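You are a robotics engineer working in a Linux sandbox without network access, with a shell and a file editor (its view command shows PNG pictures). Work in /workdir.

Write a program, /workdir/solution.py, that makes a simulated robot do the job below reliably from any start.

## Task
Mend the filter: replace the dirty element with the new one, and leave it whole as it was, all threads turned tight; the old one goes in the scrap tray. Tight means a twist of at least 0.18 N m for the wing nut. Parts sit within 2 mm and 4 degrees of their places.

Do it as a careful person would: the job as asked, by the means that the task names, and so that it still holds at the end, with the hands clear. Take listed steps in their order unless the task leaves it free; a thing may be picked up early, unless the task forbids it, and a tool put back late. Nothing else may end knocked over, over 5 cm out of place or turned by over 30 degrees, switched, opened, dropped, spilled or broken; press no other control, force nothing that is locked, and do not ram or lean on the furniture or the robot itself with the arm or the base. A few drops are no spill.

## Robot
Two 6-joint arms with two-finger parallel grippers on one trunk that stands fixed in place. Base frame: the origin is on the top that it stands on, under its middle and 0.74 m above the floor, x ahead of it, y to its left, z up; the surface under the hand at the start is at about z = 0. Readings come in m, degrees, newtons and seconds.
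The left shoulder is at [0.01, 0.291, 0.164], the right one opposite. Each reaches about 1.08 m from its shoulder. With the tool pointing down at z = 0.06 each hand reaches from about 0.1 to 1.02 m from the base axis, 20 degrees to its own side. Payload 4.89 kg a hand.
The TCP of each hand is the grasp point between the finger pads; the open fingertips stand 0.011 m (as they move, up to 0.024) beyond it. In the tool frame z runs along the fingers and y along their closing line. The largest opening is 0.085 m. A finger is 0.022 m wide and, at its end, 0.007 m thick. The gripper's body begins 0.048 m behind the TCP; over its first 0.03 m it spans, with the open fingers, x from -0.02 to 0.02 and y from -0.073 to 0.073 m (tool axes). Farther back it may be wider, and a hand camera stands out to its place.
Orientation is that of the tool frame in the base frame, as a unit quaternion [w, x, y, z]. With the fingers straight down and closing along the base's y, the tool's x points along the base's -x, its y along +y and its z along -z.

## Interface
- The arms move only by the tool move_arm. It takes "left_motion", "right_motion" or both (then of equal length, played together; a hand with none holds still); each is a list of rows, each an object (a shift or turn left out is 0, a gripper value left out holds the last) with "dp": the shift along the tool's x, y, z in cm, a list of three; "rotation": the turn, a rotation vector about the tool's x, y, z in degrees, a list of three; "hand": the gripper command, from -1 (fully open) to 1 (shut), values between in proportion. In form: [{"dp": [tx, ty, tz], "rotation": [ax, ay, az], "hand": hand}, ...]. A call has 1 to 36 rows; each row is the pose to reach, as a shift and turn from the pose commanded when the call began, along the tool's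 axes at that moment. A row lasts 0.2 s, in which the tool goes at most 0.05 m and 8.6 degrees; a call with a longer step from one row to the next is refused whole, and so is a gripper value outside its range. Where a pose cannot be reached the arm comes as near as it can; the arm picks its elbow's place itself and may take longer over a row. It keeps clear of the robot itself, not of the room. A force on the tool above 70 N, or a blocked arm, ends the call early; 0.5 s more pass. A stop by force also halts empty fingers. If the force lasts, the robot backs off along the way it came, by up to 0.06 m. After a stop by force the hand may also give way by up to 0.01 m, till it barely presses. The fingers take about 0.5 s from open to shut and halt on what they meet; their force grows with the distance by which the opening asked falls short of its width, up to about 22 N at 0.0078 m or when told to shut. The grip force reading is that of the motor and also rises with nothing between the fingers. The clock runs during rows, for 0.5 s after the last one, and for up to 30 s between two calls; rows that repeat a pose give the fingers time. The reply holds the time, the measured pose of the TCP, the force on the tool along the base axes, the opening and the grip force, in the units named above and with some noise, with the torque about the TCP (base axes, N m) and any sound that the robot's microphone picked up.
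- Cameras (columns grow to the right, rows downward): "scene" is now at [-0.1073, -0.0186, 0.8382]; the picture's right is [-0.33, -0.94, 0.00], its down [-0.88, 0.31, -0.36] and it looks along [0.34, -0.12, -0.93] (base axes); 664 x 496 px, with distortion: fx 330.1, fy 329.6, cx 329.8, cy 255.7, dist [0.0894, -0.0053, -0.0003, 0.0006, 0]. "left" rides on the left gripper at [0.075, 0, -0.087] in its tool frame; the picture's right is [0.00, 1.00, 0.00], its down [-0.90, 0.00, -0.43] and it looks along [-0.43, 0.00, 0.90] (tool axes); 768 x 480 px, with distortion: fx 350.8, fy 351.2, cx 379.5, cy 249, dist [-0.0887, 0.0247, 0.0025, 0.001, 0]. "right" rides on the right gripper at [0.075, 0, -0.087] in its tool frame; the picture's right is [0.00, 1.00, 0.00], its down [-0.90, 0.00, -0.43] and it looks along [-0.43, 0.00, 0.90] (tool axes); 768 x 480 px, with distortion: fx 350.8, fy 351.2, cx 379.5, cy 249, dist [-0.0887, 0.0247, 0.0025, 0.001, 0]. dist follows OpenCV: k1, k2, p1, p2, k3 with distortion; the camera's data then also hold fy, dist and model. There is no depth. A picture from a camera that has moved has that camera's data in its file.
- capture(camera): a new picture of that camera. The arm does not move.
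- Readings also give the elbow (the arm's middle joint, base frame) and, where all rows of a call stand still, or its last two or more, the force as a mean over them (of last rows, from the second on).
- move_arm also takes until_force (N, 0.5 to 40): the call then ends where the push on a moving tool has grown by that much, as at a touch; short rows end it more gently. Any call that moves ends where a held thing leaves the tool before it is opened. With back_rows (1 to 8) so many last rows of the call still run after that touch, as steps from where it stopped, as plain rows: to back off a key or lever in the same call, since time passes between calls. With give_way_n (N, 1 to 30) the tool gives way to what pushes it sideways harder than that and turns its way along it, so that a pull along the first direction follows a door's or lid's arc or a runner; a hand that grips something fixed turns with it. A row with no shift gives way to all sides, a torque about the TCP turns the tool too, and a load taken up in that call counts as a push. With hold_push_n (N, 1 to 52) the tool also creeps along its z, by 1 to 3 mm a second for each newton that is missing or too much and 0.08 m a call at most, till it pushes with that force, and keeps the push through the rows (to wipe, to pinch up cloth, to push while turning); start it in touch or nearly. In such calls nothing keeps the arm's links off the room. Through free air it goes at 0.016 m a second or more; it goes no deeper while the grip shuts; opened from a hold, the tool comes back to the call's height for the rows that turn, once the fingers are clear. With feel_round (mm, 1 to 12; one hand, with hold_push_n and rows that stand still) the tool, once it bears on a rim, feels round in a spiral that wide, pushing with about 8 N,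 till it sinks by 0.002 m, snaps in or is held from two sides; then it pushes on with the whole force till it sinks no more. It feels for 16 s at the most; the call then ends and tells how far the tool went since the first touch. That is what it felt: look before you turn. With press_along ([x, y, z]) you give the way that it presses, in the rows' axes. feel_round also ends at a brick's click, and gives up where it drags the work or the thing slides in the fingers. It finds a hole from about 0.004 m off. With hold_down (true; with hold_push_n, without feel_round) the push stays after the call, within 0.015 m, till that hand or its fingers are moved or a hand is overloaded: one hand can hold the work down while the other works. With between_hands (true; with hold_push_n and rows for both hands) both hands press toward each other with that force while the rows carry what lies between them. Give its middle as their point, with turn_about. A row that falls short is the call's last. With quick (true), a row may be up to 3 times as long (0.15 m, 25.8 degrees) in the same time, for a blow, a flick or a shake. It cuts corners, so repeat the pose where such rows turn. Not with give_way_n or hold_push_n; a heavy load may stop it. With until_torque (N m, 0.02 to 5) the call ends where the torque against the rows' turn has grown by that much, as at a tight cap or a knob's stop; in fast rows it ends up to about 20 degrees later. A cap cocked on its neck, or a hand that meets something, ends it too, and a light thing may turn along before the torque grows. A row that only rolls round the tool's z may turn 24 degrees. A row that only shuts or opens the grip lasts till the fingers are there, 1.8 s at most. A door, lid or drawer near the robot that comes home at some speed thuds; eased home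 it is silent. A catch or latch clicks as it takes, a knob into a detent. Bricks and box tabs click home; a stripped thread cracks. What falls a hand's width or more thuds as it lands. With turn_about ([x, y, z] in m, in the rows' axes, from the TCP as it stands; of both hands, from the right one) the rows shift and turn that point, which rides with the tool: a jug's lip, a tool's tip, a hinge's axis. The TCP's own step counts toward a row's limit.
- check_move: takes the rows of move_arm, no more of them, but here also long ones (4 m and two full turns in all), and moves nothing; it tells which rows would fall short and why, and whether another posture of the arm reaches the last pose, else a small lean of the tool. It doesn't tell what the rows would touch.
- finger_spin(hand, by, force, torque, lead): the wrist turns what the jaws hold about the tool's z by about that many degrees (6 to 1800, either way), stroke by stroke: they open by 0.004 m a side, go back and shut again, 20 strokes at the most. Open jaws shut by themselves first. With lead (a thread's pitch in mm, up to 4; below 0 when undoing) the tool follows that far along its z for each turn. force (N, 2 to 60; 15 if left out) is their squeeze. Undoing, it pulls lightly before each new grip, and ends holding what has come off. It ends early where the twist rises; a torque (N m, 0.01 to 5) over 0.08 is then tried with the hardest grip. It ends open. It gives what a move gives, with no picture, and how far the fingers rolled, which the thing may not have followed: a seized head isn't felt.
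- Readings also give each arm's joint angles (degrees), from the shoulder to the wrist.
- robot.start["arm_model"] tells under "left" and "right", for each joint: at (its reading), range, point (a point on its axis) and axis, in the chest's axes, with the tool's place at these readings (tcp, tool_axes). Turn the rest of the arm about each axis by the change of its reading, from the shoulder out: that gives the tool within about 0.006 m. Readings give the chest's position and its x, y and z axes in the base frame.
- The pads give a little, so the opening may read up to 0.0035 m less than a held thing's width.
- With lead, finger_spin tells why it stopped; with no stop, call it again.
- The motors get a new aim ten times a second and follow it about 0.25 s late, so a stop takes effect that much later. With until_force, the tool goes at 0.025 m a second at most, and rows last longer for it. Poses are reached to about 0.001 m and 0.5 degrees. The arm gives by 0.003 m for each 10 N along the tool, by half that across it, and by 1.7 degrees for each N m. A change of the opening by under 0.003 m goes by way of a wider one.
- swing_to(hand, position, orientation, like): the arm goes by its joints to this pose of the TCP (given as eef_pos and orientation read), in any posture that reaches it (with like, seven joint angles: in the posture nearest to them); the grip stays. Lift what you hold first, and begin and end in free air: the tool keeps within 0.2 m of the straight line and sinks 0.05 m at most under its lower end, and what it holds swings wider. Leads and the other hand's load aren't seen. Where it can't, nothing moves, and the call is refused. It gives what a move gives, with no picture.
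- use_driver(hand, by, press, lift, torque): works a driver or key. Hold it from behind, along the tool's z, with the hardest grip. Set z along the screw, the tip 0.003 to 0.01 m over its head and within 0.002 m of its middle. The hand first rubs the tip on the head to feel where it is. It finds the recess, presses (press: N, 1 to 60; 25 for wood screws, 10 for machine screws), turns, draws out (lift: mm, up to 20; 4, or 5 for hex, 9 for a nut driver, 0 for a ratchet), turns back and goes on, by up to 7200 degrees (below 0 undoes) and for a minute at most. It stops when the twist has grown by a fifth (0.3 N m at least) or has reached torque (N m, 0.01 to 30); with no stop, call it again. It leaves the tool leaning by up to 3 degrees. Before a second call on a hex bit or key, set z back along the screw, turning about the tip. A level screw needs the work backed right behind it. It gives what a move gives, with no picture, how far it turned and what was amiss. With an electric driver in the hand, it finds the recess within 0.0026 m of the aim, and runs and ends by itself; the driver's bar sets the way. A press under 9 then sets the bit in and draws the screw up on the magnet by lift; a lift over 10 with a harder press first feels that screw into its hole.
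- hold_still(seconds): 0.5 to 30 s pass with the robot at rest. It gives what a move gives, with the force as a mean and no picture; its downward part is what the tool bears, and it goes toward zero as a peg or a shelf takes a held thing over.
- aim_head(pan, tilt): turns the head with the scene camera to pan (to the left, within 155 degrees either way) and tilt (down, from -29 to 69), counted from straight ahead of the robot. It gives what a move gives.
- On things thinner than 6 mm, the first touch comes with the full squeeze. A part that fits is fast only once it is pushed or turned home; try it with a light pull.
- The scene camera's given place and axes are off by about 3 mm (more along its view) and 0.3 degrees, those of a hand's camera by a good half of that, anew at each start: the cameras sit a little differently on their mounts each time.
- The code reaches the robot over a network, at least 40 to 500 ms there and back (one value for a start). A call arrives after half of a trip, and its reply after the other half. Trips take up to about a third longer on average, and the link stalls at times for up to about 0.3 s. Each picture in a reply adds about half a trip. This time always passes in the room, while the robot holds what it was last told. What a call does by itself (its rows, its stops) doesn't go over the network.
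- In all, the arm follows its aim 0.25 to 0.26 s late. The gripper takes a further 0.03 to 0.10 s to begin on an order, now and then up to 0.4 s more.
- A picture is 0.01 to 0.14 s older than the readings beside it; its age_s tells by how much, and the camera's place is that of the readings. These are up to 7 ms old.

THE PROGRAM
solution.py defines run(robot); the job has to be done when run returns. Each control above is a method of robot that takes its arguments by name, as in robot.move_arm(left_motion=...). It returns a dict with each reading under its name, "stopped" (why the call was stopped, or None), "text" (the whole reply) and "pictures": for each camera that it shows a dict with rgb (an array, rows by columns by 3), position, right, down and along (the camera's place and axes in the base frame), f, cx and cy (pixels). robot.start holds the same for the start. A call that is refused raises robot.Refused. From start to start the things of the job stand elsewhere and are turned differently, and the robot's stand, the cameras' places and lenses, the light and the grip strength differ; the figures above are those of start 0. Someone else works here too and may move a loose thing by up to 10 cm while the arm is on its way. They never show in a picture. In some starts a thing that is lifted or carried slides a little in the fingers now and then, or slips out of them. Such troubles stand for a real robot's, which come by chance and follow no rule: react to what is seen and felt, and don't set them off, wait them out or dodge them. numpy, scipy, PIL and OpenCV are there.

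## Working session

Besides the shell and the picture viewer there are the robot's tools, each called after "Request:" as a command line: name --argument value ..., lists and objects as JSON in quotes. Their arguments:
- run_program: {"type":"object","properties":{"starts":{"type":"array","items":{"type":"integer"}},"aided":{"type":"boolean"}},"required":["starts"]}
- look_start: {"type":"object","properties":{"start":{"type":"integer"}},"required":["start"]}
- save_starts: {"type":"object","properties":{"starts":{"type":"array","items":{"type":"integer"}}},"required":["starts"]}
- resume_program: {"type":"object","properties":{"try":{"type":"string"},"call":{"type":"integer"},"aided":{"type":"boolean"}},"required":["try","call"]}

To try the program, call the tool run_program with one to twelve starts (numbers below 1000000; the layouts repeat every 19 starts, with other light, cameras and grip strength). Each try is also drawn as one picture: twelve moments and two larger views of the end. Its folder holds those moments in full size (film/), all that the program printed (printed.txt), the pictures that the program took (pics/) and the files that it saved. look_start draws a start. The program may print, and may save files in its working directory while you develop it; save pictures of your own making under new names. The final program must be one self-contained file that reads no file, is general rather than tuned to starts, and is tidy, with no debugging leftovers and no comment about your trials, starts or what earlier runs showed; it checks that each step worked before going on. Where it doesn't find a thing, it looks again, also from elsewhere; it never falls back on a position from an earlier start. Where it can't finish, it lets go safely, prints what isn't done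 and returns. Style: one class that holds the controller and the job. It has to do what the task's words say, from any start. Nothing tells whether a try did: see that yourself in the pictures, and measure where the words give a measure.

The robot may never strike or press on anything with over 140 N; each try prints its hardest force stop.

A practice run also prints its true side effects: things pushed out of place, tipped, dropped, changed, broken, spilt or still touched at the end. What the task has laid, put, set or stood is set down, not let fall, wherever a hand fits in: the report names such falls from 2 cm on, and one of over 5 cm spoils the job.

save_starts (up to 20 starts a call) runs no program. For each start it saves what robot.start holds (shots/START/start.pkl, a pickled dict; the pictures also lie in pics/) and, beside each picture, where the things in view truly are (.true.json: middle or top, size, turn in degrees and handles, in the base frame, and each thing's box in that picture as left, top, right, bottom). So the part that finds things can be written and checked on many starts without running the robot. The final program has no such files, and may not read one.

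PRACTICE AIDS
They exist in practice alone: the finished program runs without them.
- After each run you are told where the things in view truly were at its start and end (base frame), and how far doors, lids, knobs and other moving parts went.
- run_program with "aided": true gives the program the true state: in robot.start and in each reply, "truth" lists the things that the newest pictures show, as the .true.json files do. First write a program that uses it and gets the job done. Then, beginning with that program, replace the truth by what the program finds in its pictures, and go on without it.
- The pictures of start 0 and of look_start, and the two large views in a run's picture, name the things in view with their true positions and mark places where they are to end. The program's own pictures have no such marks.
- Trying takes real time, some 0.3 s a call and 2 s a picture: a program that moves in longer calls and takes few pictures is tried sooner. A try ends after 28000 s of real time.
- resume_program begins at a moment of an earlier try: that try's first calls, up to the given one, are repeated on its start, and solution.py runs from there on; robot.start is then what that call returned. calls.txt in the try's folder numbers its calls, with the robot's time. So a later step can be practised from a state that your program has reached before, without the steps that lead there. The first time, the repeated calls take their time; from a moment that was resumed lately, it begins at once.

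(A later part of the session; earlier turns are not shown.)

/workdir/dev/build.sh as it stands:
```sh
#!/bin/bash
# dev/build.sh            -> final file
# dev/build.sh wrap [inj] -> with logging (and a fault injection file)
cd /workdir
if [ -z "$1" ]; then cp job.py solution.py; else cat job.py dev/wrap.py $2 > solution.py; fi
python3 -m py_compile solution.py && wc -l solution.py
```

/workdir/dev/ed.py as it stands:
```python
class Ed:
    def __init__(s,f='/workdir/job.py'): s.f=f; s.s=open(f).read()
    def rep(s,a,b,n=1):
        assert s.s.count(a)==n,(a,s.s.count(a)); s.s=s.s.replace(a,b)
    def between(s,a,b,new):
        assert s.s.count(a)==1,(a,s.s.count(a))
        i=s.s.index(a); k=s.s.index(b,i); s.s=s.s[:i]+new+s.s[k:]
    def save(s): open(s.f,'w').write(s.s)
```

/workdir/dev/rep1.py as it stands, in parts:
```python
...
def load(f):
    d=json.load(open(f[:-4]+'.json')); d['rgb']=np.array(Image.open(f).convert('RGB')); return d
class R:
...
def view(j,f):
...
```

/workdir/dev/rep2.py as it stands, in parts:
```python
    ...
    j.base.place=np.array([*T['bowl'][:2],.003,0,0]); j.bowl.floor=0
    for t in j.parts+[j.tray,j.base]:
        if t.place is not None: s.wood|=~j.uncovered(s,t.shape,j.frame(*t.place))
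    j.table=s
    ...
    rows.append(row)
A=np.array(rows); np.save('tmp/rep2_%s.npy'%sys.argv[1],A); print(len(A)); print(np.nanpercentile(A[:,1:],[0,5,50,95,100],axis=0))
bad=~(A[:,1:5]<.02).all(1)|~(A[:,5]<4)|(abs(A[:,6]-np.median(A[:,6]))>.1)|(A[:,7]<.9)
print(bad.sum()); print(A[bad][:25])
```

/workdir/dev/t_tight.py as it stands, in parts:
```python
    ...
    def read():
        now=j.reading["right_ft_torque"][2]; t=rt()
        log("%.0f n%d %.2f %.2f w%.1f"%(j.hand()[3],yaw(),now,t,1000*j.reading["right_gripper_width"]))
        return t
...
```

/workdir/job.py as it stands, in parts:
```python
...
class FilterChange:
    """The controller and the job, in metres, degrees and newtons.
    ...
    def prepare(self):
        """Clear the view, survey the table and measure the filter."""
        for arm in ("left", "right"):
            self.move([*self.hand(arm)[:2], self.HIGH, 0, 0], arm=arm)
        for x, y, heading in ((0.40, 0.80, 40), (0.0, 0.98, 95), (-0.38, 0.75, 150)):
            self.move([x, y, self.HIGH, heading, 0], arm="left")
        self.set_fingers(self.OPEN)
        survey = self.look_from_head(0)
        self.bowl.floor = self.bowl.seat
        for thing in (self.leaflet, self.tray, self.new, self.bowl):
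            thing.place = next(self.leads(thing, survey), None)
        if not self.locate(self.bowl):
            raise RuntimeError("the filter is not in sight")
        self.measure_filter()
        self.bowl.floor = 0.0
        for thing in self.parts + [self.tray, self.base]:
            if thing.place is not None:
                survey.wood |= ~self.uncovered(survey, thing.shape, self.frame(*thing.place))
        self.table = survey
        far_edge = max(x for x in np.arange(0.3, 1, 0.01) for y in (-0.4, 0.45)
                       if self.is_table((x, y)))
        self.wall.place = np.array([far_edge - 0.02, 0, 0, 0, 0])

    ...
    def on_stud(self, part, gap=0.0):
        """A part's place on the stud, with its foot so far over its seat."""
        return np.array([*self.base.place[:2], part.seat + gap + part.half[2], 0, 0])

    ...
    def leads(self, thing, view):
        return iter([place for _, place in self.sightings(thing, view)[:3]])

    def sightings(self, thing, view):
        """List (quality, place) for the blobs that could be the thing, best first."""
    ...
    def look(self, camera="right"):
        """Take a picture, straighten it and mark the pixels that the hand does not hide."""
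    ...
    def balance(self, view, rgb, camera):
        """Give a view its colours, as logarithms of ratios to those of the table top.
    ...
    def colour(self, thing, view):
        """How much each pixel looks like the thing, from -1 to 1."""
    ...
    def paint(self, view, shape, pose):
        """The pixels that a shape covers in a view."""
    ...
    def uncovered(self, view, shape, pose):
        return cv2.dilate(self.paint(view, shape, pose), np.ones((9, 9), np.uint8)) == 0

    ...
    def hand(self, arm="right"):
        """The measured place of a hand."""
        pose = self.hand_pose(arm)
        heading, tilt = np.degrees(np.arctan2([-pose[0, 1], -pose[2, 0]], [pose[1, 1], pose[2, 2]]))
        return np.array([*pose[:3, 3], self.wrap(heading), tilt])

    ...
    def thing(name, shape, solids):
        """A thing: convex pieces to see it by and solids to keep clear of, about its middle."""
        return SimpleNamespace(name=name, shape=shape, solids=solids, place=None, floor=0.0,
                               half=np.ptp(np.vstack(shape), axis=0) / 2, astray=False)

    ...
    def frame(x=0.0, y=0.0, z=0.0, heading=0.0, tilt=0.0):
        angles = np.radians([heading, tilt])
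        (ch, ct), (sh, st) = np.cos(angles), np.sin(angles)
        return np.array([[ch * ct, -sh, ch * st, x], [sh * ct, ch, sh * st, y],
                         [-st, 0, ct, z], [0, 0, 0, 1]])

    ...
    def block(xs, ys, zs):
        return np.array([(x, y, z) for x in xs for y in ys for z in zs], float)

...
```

View /workdir/tmp/a.png

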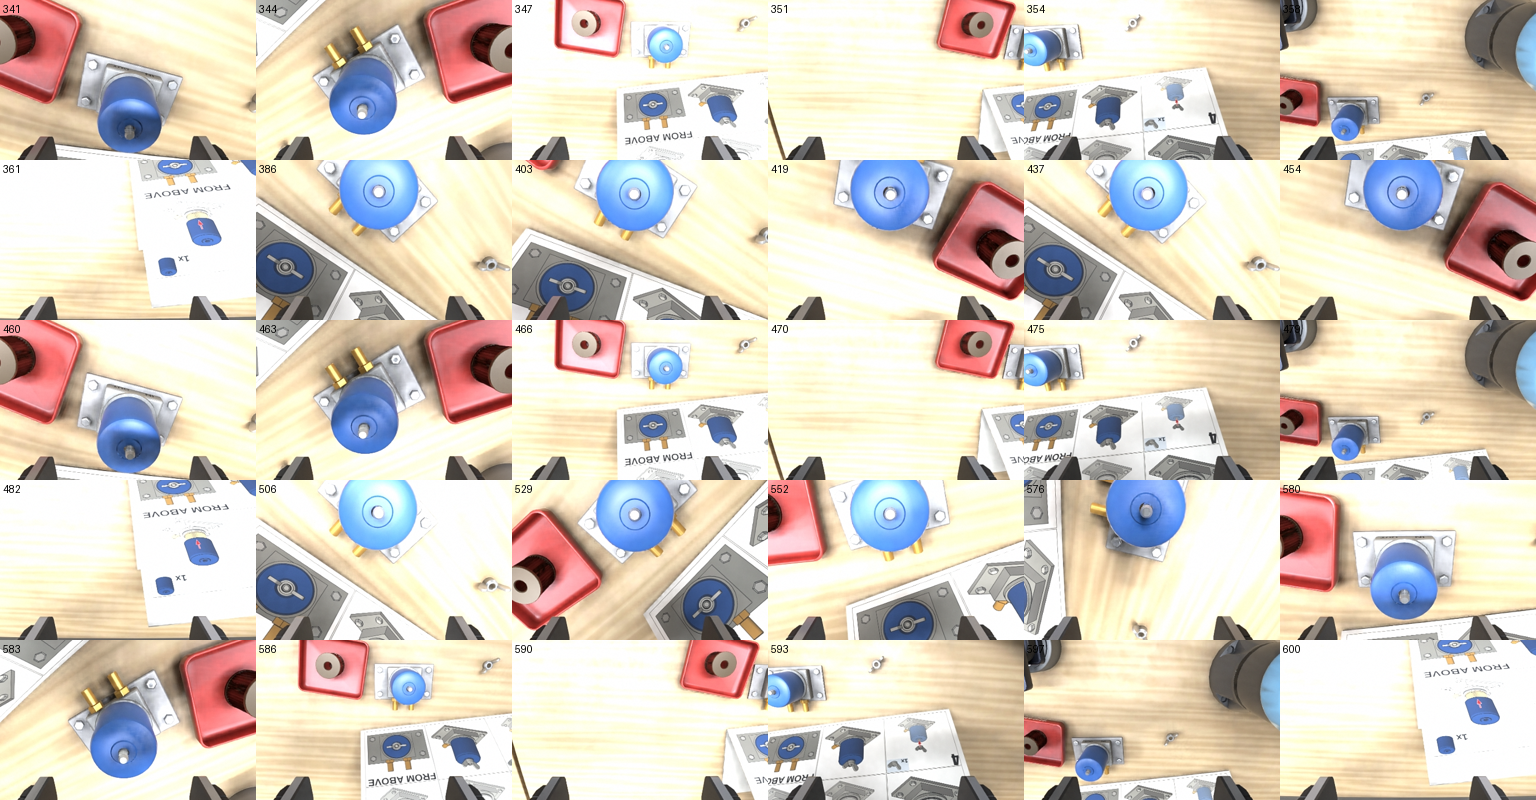

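```bash
cd /workdir && cat > dev/cams.py <<'EOF'
import glob,re,numpy as np,cv2,pickle,os
from PIL import Image
np.set_printoptions(precision=2,suppress=True,linewidth=160)
C=pickle.load(open('tmp/cams.pk','rb')) if os.path.exists('tmp/cams.pk') else {}
for d in sorted(glob.glob('runs/*start*'))+glob.glob('shots/*'):
    n=int(re.findall(r'\d+$',d)[0])
    for cam in('left','right','scene'):
        f=d+'/pics/000_%s.png'%cam
        if (n,cam) in C or not os.path.exists(f): continue
        im=np.array(Image.open(f).convert('RGB')).astype(np.float32)
        r,g,b=cv2.split(np.log(cv2.GaussianBlur(im,(0,0),1.5)+4)); G=im[...,1]
        grey=(g>np.log(40))&(im.max(2)<250); c=(r-b)[grey]; lo=grey&((r-b)<np.percentile(c,40))&((r-b)>np.percentile(c,10))
        hp=np.abs(G-cv2.GaussianBlur(G,(0,0),1)); s=cv2.GaussianBlur(G,(0,0),.7)
        gr=np.hypot(*np.gradient(s)); gr2=np.hypot(*np.gradient(cv2.GaussianBlur(G,(0,0),3))); k=gr2>np.percentile(gr2,99)
        C[n,cam]=(f,[np.median(g),np.percentile(g,90),np.median((r-g)[lo]),np.median((b-g)[lo]),(im.max(2)>=254).mean(),np.median(hp),np.percentile(gr[k],90)/np.percentile(gr2[k],90)])
pickle.dump(C,open('tmp/cams.pk','wb'))
out=[]
for cam in('left','right','scene'):
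    K=[k for k in C if k[1]==cam]; A=np.array([C[k][1] for k in K]); m=np.median(A,0); s=1.48*np.median(abs(A-m),0)+[0,0,0,0,.015,0,0]
    print(cam,len(K),m,s)
    for k,a in zip(K,A):
        z=(a-m)/s
        if abs(z).max()>3.8: out.append((abs(z).max(),k,a))
out.sort(key=lambda o:-o[0])
for z,k,a in out[:24]: print(k,'%.0f'%z,a)
from PIL import ImageDraw
W,H=256,160; im=Image.new('RGB',(6*W,4*H))
for i,(z,k,a) in enumerate(out[:24]):
    t=Image.open(C[k][0]).convert('RGB').resize((W,H)); ImageDraw.Draw(t).text((3,3),str(k),fill='lime'); im.paste(t,((i%6)*W,(i//6)*H))
im.save('tmp/a.png')
EOF
python3 dev/cams.py
python3 - <<'EOF'
import glob,numpy as np
from PIL import Image
for d in ['/workdir/runs/049_start70006','/workdir/runs/049_start70005','/workdir/runs/049_start70004']:
    print([ (f[-13:-10],int(np.median(np.array(Image.open(f).convert('RGB'))[:250,:,2]))) for f in sorted(glob.glob(d+'/pics/*right.png'))[1:14]])
EOF
```

```text
left 202 [ 4.68  5.25  0.04 -0.07  0.    0.58  2.99] [0.11 0.13 0.04 0.04 0.02 0.03 0.35]
right 202 [ 4.88  5.34  0.03 -0.06  0.    0.59  2.89] [0.2  0.1  0.03 0.04 0.01 0.04 0.29]
scene 202 [ 4.73  5.17  0.03 -0.05  0.01  1.1   2.99] [0.1  0.09 0.03 0.04 0.02 0.18 0.21]
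(70006, 'right') 36 [ 5.54  5.56  0.01 -0.01  0.54  0.55  3.34]
(5049, 'left') 12 [ 5.16  5.51  0.09 -0.14  0.18  0.66  2.92]
(5097, 'left') 12 [ 4.84  5.48  0.12 -0.14  0.17  0.67  3.3 ]
(112, 'right') 11 [ 5.16  5.48  0.07 -0.08  0.17  0.68  3.03]
(8, 'right') 11 [ 4.84  5.55  0.06 -0.11  0.16  0.56  2.95]
(2001, 'left') 10 [ 4.77  5.54  0.05 -0.08  0.16  0.62  3.13]
(5018, 'left') 10 [ 4.94  5.48  0.08 -0.13  0.15  0.63  3.25]
(101, 'left') 10 [ 4.77  5.47  0.13 -0.16  0.15  0.61  3.73]
(102, 'left') 9 [ 4.86  5.48  0.08 -0.13  0.14  0.62  2.6 ]
(2002, 'left') 9 [ 5.02  5.52  0.01 -0.02  0.14  0.7   2.47]
(109, 'right') 9 [ 4.86  5.54  0.03 -0.06  0.13  0.63  2.87]
(11, 'left') 9 [ 4.89  5.52  0.01 -0.06  0.13  0.65  2.9 ]
(107, 'right') 9 [ 4.64  5.3   0.28 -0.22  0.11  0.5   2.83]
(3006, 'left') 8 [ 4.75  5.53  0.04 -0.08  0.13  0.69  3.72]
(4, 'left') 8 [ 4.68  5.46  0.12 -0.14  0.13  0.66  3.45]
(5093, 'left') 8 [ 4.75  5.52  0.03 -0.07  0.12  0.67  3.32]
(115, 'left') 8 [ 4.82  5.51  0.03 -0.04  0.12  0.67  2.85]
(5050, 'right') 8 [ 5.27  5.54 -0.01 -0.04  0.12  0.64  3.36]
(2007, 'right') 8 [ 4.78  5.52  0.04 -0.08  0.11  0.58  2.96]
(5051, 'left') 6 [ 4.78  5.52 -0.04 -0.    0.09  0.6   2.41]
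(5047, 'right') 6 [ 4.82  5.5   0.06 -0.08  0.09  0.62  2.89]
(2004, 'right') 5 [ 5.09  5.36  0.14 -0.15  0.08  0.65  2.77]
(141, 'right') 5 [ 4.89  5.39  0.06 -0.07  0.08  0.6   3.15]
(5029, 'right') 5 [ 4.8   5.3  -0.13  0.03  0.    0.58  2.82]
[('015', 211), ('018', 191), ('022', 214), ('023', 211), ('026', 219), ('175', 214), ('179', 213), ('188', 227), ('190', 218), ('193', 169), ('198', 162), ('202', 200), ('221', 211)]
[('014', 117), ('017', 111), ('021', 118), ('022', 114), ('026', 131), ('161', 118), ('165', 128), ('174', 119), ('176', 119), ('179', 118), ('183', 119), ('186', 111), ('203', 123)]
[('014', 91), ('016', 107), ('021', 111), ('022', 106), ('025', 115), ('127', 108), ('144', 103), ('195', 92), ('199', 89), ('207', 89), ('210', 94), ('214', 102), ('218', 115)]
```

View /workdir/tmp/a.png

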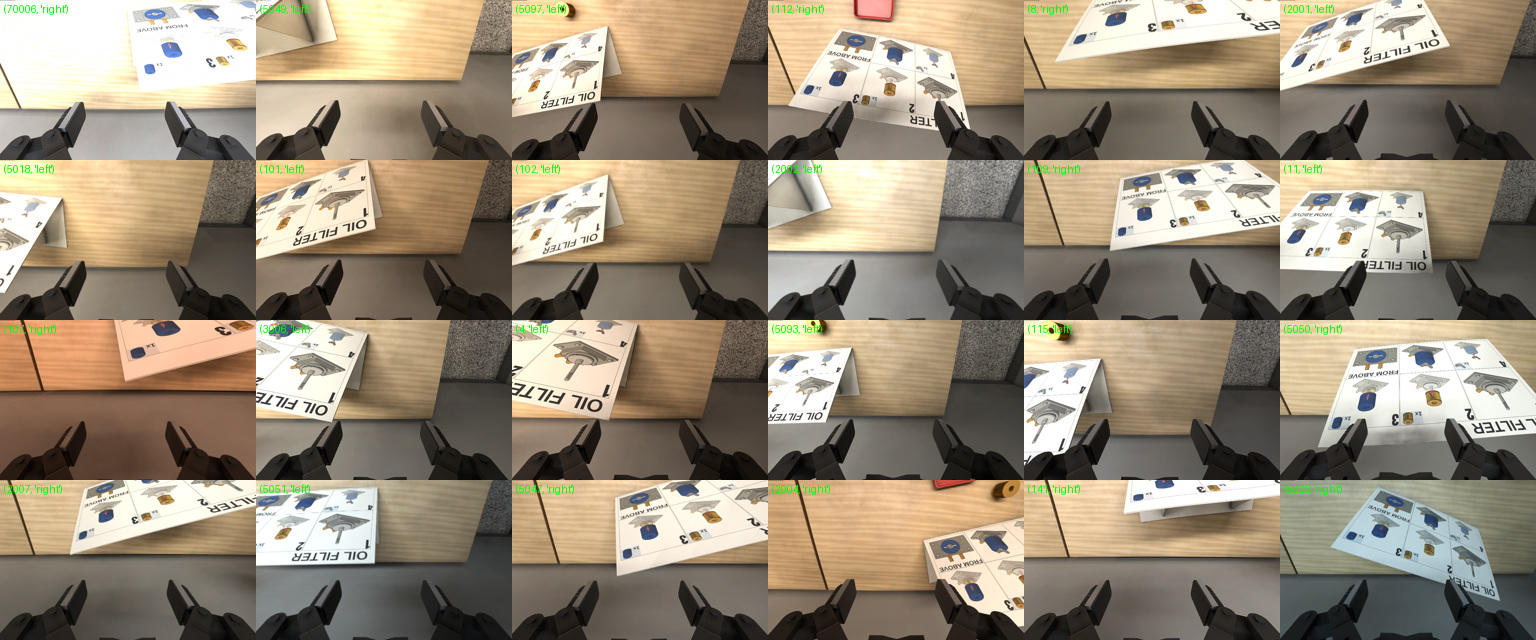

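```bash
cd /workdir && cat > tmp/p.py <<'EOF'
import sys; sys.path.insert(0,'/workdir/dev')
from ed import Ed
e=Ed()
e.between('''    def balance(self, view, rgb, camera):''','''    def colour(self, thing, view):''','''    def balance(self, view, rgb, camera):
        """Give a view its colours, as logarithms of ratios to those of the table top.

        A camera's first picture tells how it renders the table in front of the robot.
        Overexposed pixels tell nothing about that.
        """
        smooth = cv2.GaussianBlur(rgb.astype(np.float32), (0, 0), 0.8)
        r, g, b = cv2.split(np.log(smooth + 4))
        colours = np.dstack([r - g, b - g, g])
        view.glare = smooth[..., 0] > 248
        if camera not in self.table_colour:
            front = self.block((0.1, 0.33), np.linspace(-0.3, 0.3, 7), (0,))
            shown = view.known & ~view.glare & (self.paint(view, [front], np.eye(4)) > 0)
            brownish = (abs(r - g - 0.17) < 0.35) & (abs(b - g + 0.33) < 0.25)
            if not np.any(shown & brownish):
                raise RuntimeError("the table is not in sight")
            self.table_colour[camera] = np.median(colours[shown & brownish], axis=0)
        wood = np.all(np.abs(colours - self.table_colour[camera]) < (0.1, 0.1, 1), axis=2)
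        table = np.median(np.vstack([colours[wood & ~view.glare], self.table_colour[camera]]), 0)
        view.red, view.blue, view.light = cv2.split(colours - table)
        view.wood = (abs(view.red) < 0.1) & (abs(view.blue) < 0.1) | view.glare

''')
e.rep("tests = [(blue - 0.29) / 0.06, (0.05 - red) / 0.05]","tests = [(blue - 0.29) / 0.06, (0.05 - red) / 0.05, 1 - 2 * view.glare]")
e.rep("tests = [(blue - red - 0.17) / 0.08]","tests = [(blue - red - 0.17) / 0.08, 1 - 2 * view.glare]")
e.save()
EOF
python3 tmp/p.py; ls runs/029_* -d | wc -l; ls runs/029_start*/v*.pkl | wc -l
cat > dev/rep5.py <<'EOF'
import sys,glob,pickle,importlib,numpy as np,cv2
sys.path[:0]=['/workdir','/workdir/tmp']
mod=importlib.import_module(sys.argv[1]); gains=[eval(g) for g in sys.argv[2:]]
class R:
    Refused=OSError; start={}
    def capture(s,camera): return {'pictures':{camera:s.pic}}
NAME={'wing nut':'wing nut','filter bowl':'bowl','new element':'new element','dirty element':'old element','scrap tray':'scrap tray'}
for gain in gains:
    res={}
    for d in sorted(glob.glob('/workdir/runs/029_start*')):
        j=mod.FilterChange(R()); by={t.name:t for t in j.things}
        for k,f in enumerate(sorted(glob.glob(d+'/v*.pkl'))):
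            p=pickle.load(open(f,'rb')); p['rgb']=np.uint8(np.clip(cv2.imdecode(p['rgb'],1)[...,::-1]*np.array(gain,float),0,255))
            j.robot.pic=p; j.reading=p['state']; j.camera_shift=p['shift']; j.hold=p['hold']; j.held=by.get(p['held'])
            for n,pl in p['places'].items(): by[n].place=pl
            T={NAME[o['name']]:o for o in p['truth'] or [] if 'centre' in o and o['name'] in NAME}
            if k==0:
                v=j.look('scene'); j.bowl.floor=j.bowl.seat
                for t in (j.leaflet,j.tray,j.new,j.bowl):
                    t.place=next(j.leads(t,v),None); o=T.get(t.name) or next((o for o in p['truth'] if o['name']==t.name),None)
                    if o: res.setdefault('S '+t.name[:5],[]).append((9 if t.place is None else np.linalg.norm(t.place[:2]-o['centre'][:2])/(10 if t is j.leaflet else 4),1))
                j.bowl.floor=0; continue
            if p['camera']!='right': continue
            near=[n for n,o in T.items() if np.linalg.norm(np.array(o['centre'][:2])-j.hand()[:2])<.02 and o['tilt']<5 and n!=p['held'] and o['foot_top_z'][0]<.01 and not(n=='scrap tray' and 0)]
            if k>1 and (not near or j.hand()[2]<.12): continue
            v=j.look()
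            for n in near:
                s=j.sightings(by[n],v); o=np.array(T[n]['centre'][:2])
                q,pl=max(s,key=lambda a:a[0]-2*np.linalg.norm(a[1][:2]-o),default=(0,np.ones(5)*9))
                res.setdefault(n[:5],[]).append((np.linalg.norm(pl[:2]-o),q))
    print(sys.argv[1],gain,' | '.join('%s %d/%d e%.1f q%.2f/%.2f'%(n,sum((e<.005)&(q>.6) for e,q in r),len(r),1000*np.median([e for e,q in r]),np.median([q for e,q in r]),min(q for e,q in r)) if n[0]!='S' else '%s %d/%d'%(n,sum(e<.004 for e,q in r),len(r)) for n,r in sorted(res.items())),flush=True)
EOF
(timeout 560 python3 dev/rep5.py final_048 1 0.45 1.5 1.9 > tmp/o1.txt 2>&1 &  timeout 560 python3 dev/rep5.py job 1 0.45 1.5 1.9 > tmp/o2.txt 2>&1; wait); cat tmp/o1.txt tmp/o2.txt
```

```text
12
322
Traceback (most recent call last):
  File "/workdir/dev/rep5.py", line 21, in <module>
    if o: res.setdefault('S '+t.name[:5],[]).append((9 if t.place is None else np.linalg.norm(t.place[:2]-o['centre'][:2])/(10 if t is j.leaflet else 4),1))
                                                                                                          ~^^^^^^^^^^
KeyError: 'centre'
Traceback (most recent call last):
  File "/workdir/dev/rep5.py", line 21, in <module>
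    if o: res.setdefault('S '+t.name[:5],[]).append((9 if t.place is None else np.linalg.norm(t.place[:2]-o['centre'][:2])/(10 if t is j.leaflet else 4),1))
                                                                                                          ~^^^^^^^^^^
KeyError: 'centre'
```

```bash
cd /workdir && sed -i "s/t.place\[:2\]-o\['centre'\]\[:2\])/t.place[:2]-o.get('centre',o.get('top'))[:2])/" dev/rep5.py; (timeout 560 python3 dev/rep5.py final_048 1 0.45 1.5 1.9 > tmp/o1.txt 2>&1 &  timeout 560 python3 dev/rep5.py job 1 0.45 1.5 1.9 > tmp/o2.txt 2>&1; wait); cat tmp/o1.txt tmp/o2.txt
```

```text
final_048 1 S bowl 12/12 | S leafl 3/3 | S new e 12/12 | S scrap 12/12 | bowl 20/20 e1.4 q0.97/0.94 | new e 15/15 e1.5 q0.97/0.92 | old e 45/48 e2.4 q0.97/0.97 | scrap 49/60 e4.1 q0.90/0.87 | wing  12/12 e1.7 q0.84/0.80
final_048 0.45 S bowl 12/12 | S leafl 3/3 | S new e 12/12 | S scrap 12/12 | bowl 20/20 e1.4 q0.97/0.94 | new e 15/15 e1.6 q0.96/0.91 | old e 44/48 e2.3 q0.97/0.97 | scrap 47/60 e4.1 q0.90/0.87 | wing  12/12 e1.6 q0.83/0.79
final_048 1.5 S bowl 12/12 | S leafl 3/3 | S new e 12/12 | S scrap 12/12 | bowl 20/20 e1.5 q0.97/0.94 | new e 15/15 e1.5 q0.96/0.92 | old e 36/48 e2.7 q0.97/0.00 | scrap 47/60 e4.4 q0.90/0.86 | wing  9/12 e1.8 q0.82/0.00
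final_048 1.9 S bowl 7/12 | S leafl 0/3 | S new e 12/12 | S scrap 12/12 | bowl 16/20 e1.8 q0.93/0.00 | new e 12/15 e1.7 q0.93/0.53 | old e 19/48 e12599.5 q0.00/0.00 | scrap 44/60 e3.8 q0.90/0.86 | wing  0/12 e12385.0 q0.00/0.00
job 1 S bowl 12/12 | S leafl 3/3 | S new e 12/12 | S scrap 12/12 | bowl 20/20 e1.4 q0.97/0.94 | new e 15/15 e1.5 q0.97/0.92 | old e 45/48 e2.4 q0.97/0.97 | scrap 49/60 e4.1 q0.90/0.87 | wing  12/12 e1.6 q0.84/0.80
job 0.45 S bowl 12/12 | S leafl 3/3 | S new e 12/12 | S scrap 12/12 | bowl 20/20 e1.4 q0.97/0.94 | new e 15/15 e1.6 q0.96/0.91 | old e 44/48 e2.3 q0.97/0.97 | scrap 46/60 e4.3 q0.90/0.87 | wing  12/12 e1.6 q0.83/0.79
job 1.5 S bowl 12/12 | S leafl 2/3 | S new e 12/12 | S scrap 12/12 | bowl 20/20 e1.4 q0.97/0.95 | new e 15/15 e1.6 q0.96/0.92 | old e 45/48 e1.9 q0.97/0.84 | scrap 51/60 e3.8 q0.90/0.87 | wing  12/12 e1.7 q0.86/0.83
job 1.9 S bowl 11/12 | S leafl 0/3 | S new e 11/12 | S scrap 12/12 | bowl 20/20 e1.4 q0.97/0.94 | new e 15/15 e1.6 q0.96/0.92 | old e 48/48 e1.6 q0.87/0.71 | scrap 58/60 e2.8 q0.90/0.82 | wing  8/12 e1.6 q0.81/0.00
```

```bash
cd /workdir && sed -i "s/d\['rgb'\]=np.array(Image.open(f).convert('RGB')); return d/d['rgb']=np.uint8(np.clip(np.array(Image.open(f).convert('RGB'))*float(__import__('os').environ.get('G',1)),0,255)); return d/" dev/rep1.py && sed -i 's/^bad=.*/bad=~(A[:,1]<.04)|~(A[:,2:5]<.02).all(1)|~(A[:,5]<4)|(abs(A[:,6]-.69)>.1)|(A[:,7]<.88)/; s/print(np.nanpercentile(A\[:,1:\],\[0,5,50,95,100\],axis=0))/pass/; s/A\[bad\]\[:25\]/A[bad][:5,:8]/' dev/rep2.py && (for g in 1 1.5; do echo G=$g; G=$g python3 dev/rep2.py runs; done > tmp/o1.txt 2>&1 & for g in 1.25 1.8; do echo G=$g; G=$g python3 dev/rep2.py runs; done > tmp/o2.txt 2>&1; wait); cat tmp/o1.txt tmp/o2.txt
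cat > dev/rep6.py <<'EOF'
import sys,re; sys.path.insert(0,'/workdir/dev')
from rep1 import *
np.set_printoptions(precision=3,suppress=True,linewidth=160)
d='runs/049_start70006'; j=FilterChange(R())
s=view(j,d+'/pics/010_scene.png'); j.leaflet.place=next(j.leads(j.leaflet,s)); j.base.place=np.array([.235,.1,.003,0,0]); j.bowl.place=j.on_stud(j.bowl)
view(j,d+'/pics/015_right.png'); print(j.table_colour); T=[]
for n in (253,257,260,265,272,276,347,354,358,466,475,576):
    v=view(j,d+'/pics/%d_right.png'%n); print(n,j.hand()[:4],[(round(q,2),p[:4]) for q,p in j.sightings(j.nut,v)][:2])
EOF
python3 dev/rep6.py | sed 's/np.float..//g;s/array//g'
```

```text
G=1
110
0
[]
G=1.5
110
35
[[ 11.      0.449     nan   0.006   0.006  12.096   0.84    0.926]
 [ 12.      0.019   0.008   0.007   0.008   0.386   0.79    0.989]
 [ 17.      0.023   0.005   0.007   0.007   0.706   0.81    1.   ]
 [101.        nan   0.003   0.002   0.003     nan   0.68    1.   ]
 [106.      0.018   0.002   0.003   0.002   0.235   0.83    1.   ]]
G=1.25
110
13
[[ 11.      0.019   0.006   0.006   0.005   0.467   0.82    1.   ]
 [ 12.      0.019   0.008   0.007   0.008   0.011   0.79    0.979]
 [ 17.      0.023   0.005   0.007   0.006   0.593   0.81    1.   ]
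 [107.      0.017   0.003   0.003   0.001   0.384   0.79    0.974]
 [112.      0.025   0.008   0.006   0.006   0.166   0.81    1.   ]]
G=1.8
110
92
[[ 0.       nan  0.003  0.001  0.002    nan  0.68   0.963]
 [ 3.     0.371    nan  0.007  0.005 20.957  0.74   0.963]
 [ 7.       nan  0.004  0.004  0.004    nan  0.74   1.   ]
 [ 8.     0.011  0.005  0.006  0.005  0.846  0.99   1.   ]
 [ 9.     0.018  0.002  0.003  0.001  0.735  0.99   1.   ]]
{'scene': ([ 0.147, -0.181,  5.265], dtype=float32), 'right': ([ 0.124, -0.19 ,  5.31 ], dtype=float32)}
253 [0.234 0.098 0.146 0.568] [((0.6), ([ 0.202,  0.272,  0.011, 37.753])), ((0.46), ([ 0.197, -0.082,  0.011, 24.44 ]))]
257 [0.201 0.269 0.146 0.024] [((0.84), ([   0.205,    0.267,    0.011, -132.954]))]
260 [  0.202   0.269   0.144 149.585] [((0.93), ([   0.199,    0.273,    0.011, -134.688])), ((0.89), ([ 0.32 ,  0.326,  0.011, -1.95 ]))]
265 [ 0.261  0.049  0.33  -0.288] [((0.74), ([ 0.201,  0.27 ,  0.011, 43.138]))]
272 [ 0.261  0.298  0.329 -0.152] [((0.94), ([ 0.203,  0.266,  0.011, 44.809])), ((0.53), ([ 0.204, -0.076,  0.011, 99.113]))]
276 [ 0.101  0.219  0.33  -0.128] [((0.53), ([ 0.206,  0.267,  0.011, 50.178]))]
347 [ 0.261  0.049  0.33  -0.012] [((0.43), ([ 0.202,  0.269,  0.011, -4.564]))]
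354 [ 0.262  0.3    0.33  -0.392] [((0.9), ([ 0.202,  0.267,  0.011, 43.806]))]
358 [0.101 0.219 0.33  0.114] [((0.68), ([ 0.205,  0.267,  0.011, 51.013]))]
466 [0.259 0.048 0.331 0.086] [((0.71), ([ 0.202,  0.27 ,  0.011, 43.251]))]
475 [ 0.26   0.298  0.331 -0.396] [((0.95), ([ 0.202,  0.266,  0.011, 45.77 ])), ((0.56), ([ 0.204, -0.076,  0.011, 96.198]))]
576 [  0.219   0.162   0.144 105.051] [((0.62), ([ 0.199,  0.276,  0.011, 40.781]))]
```

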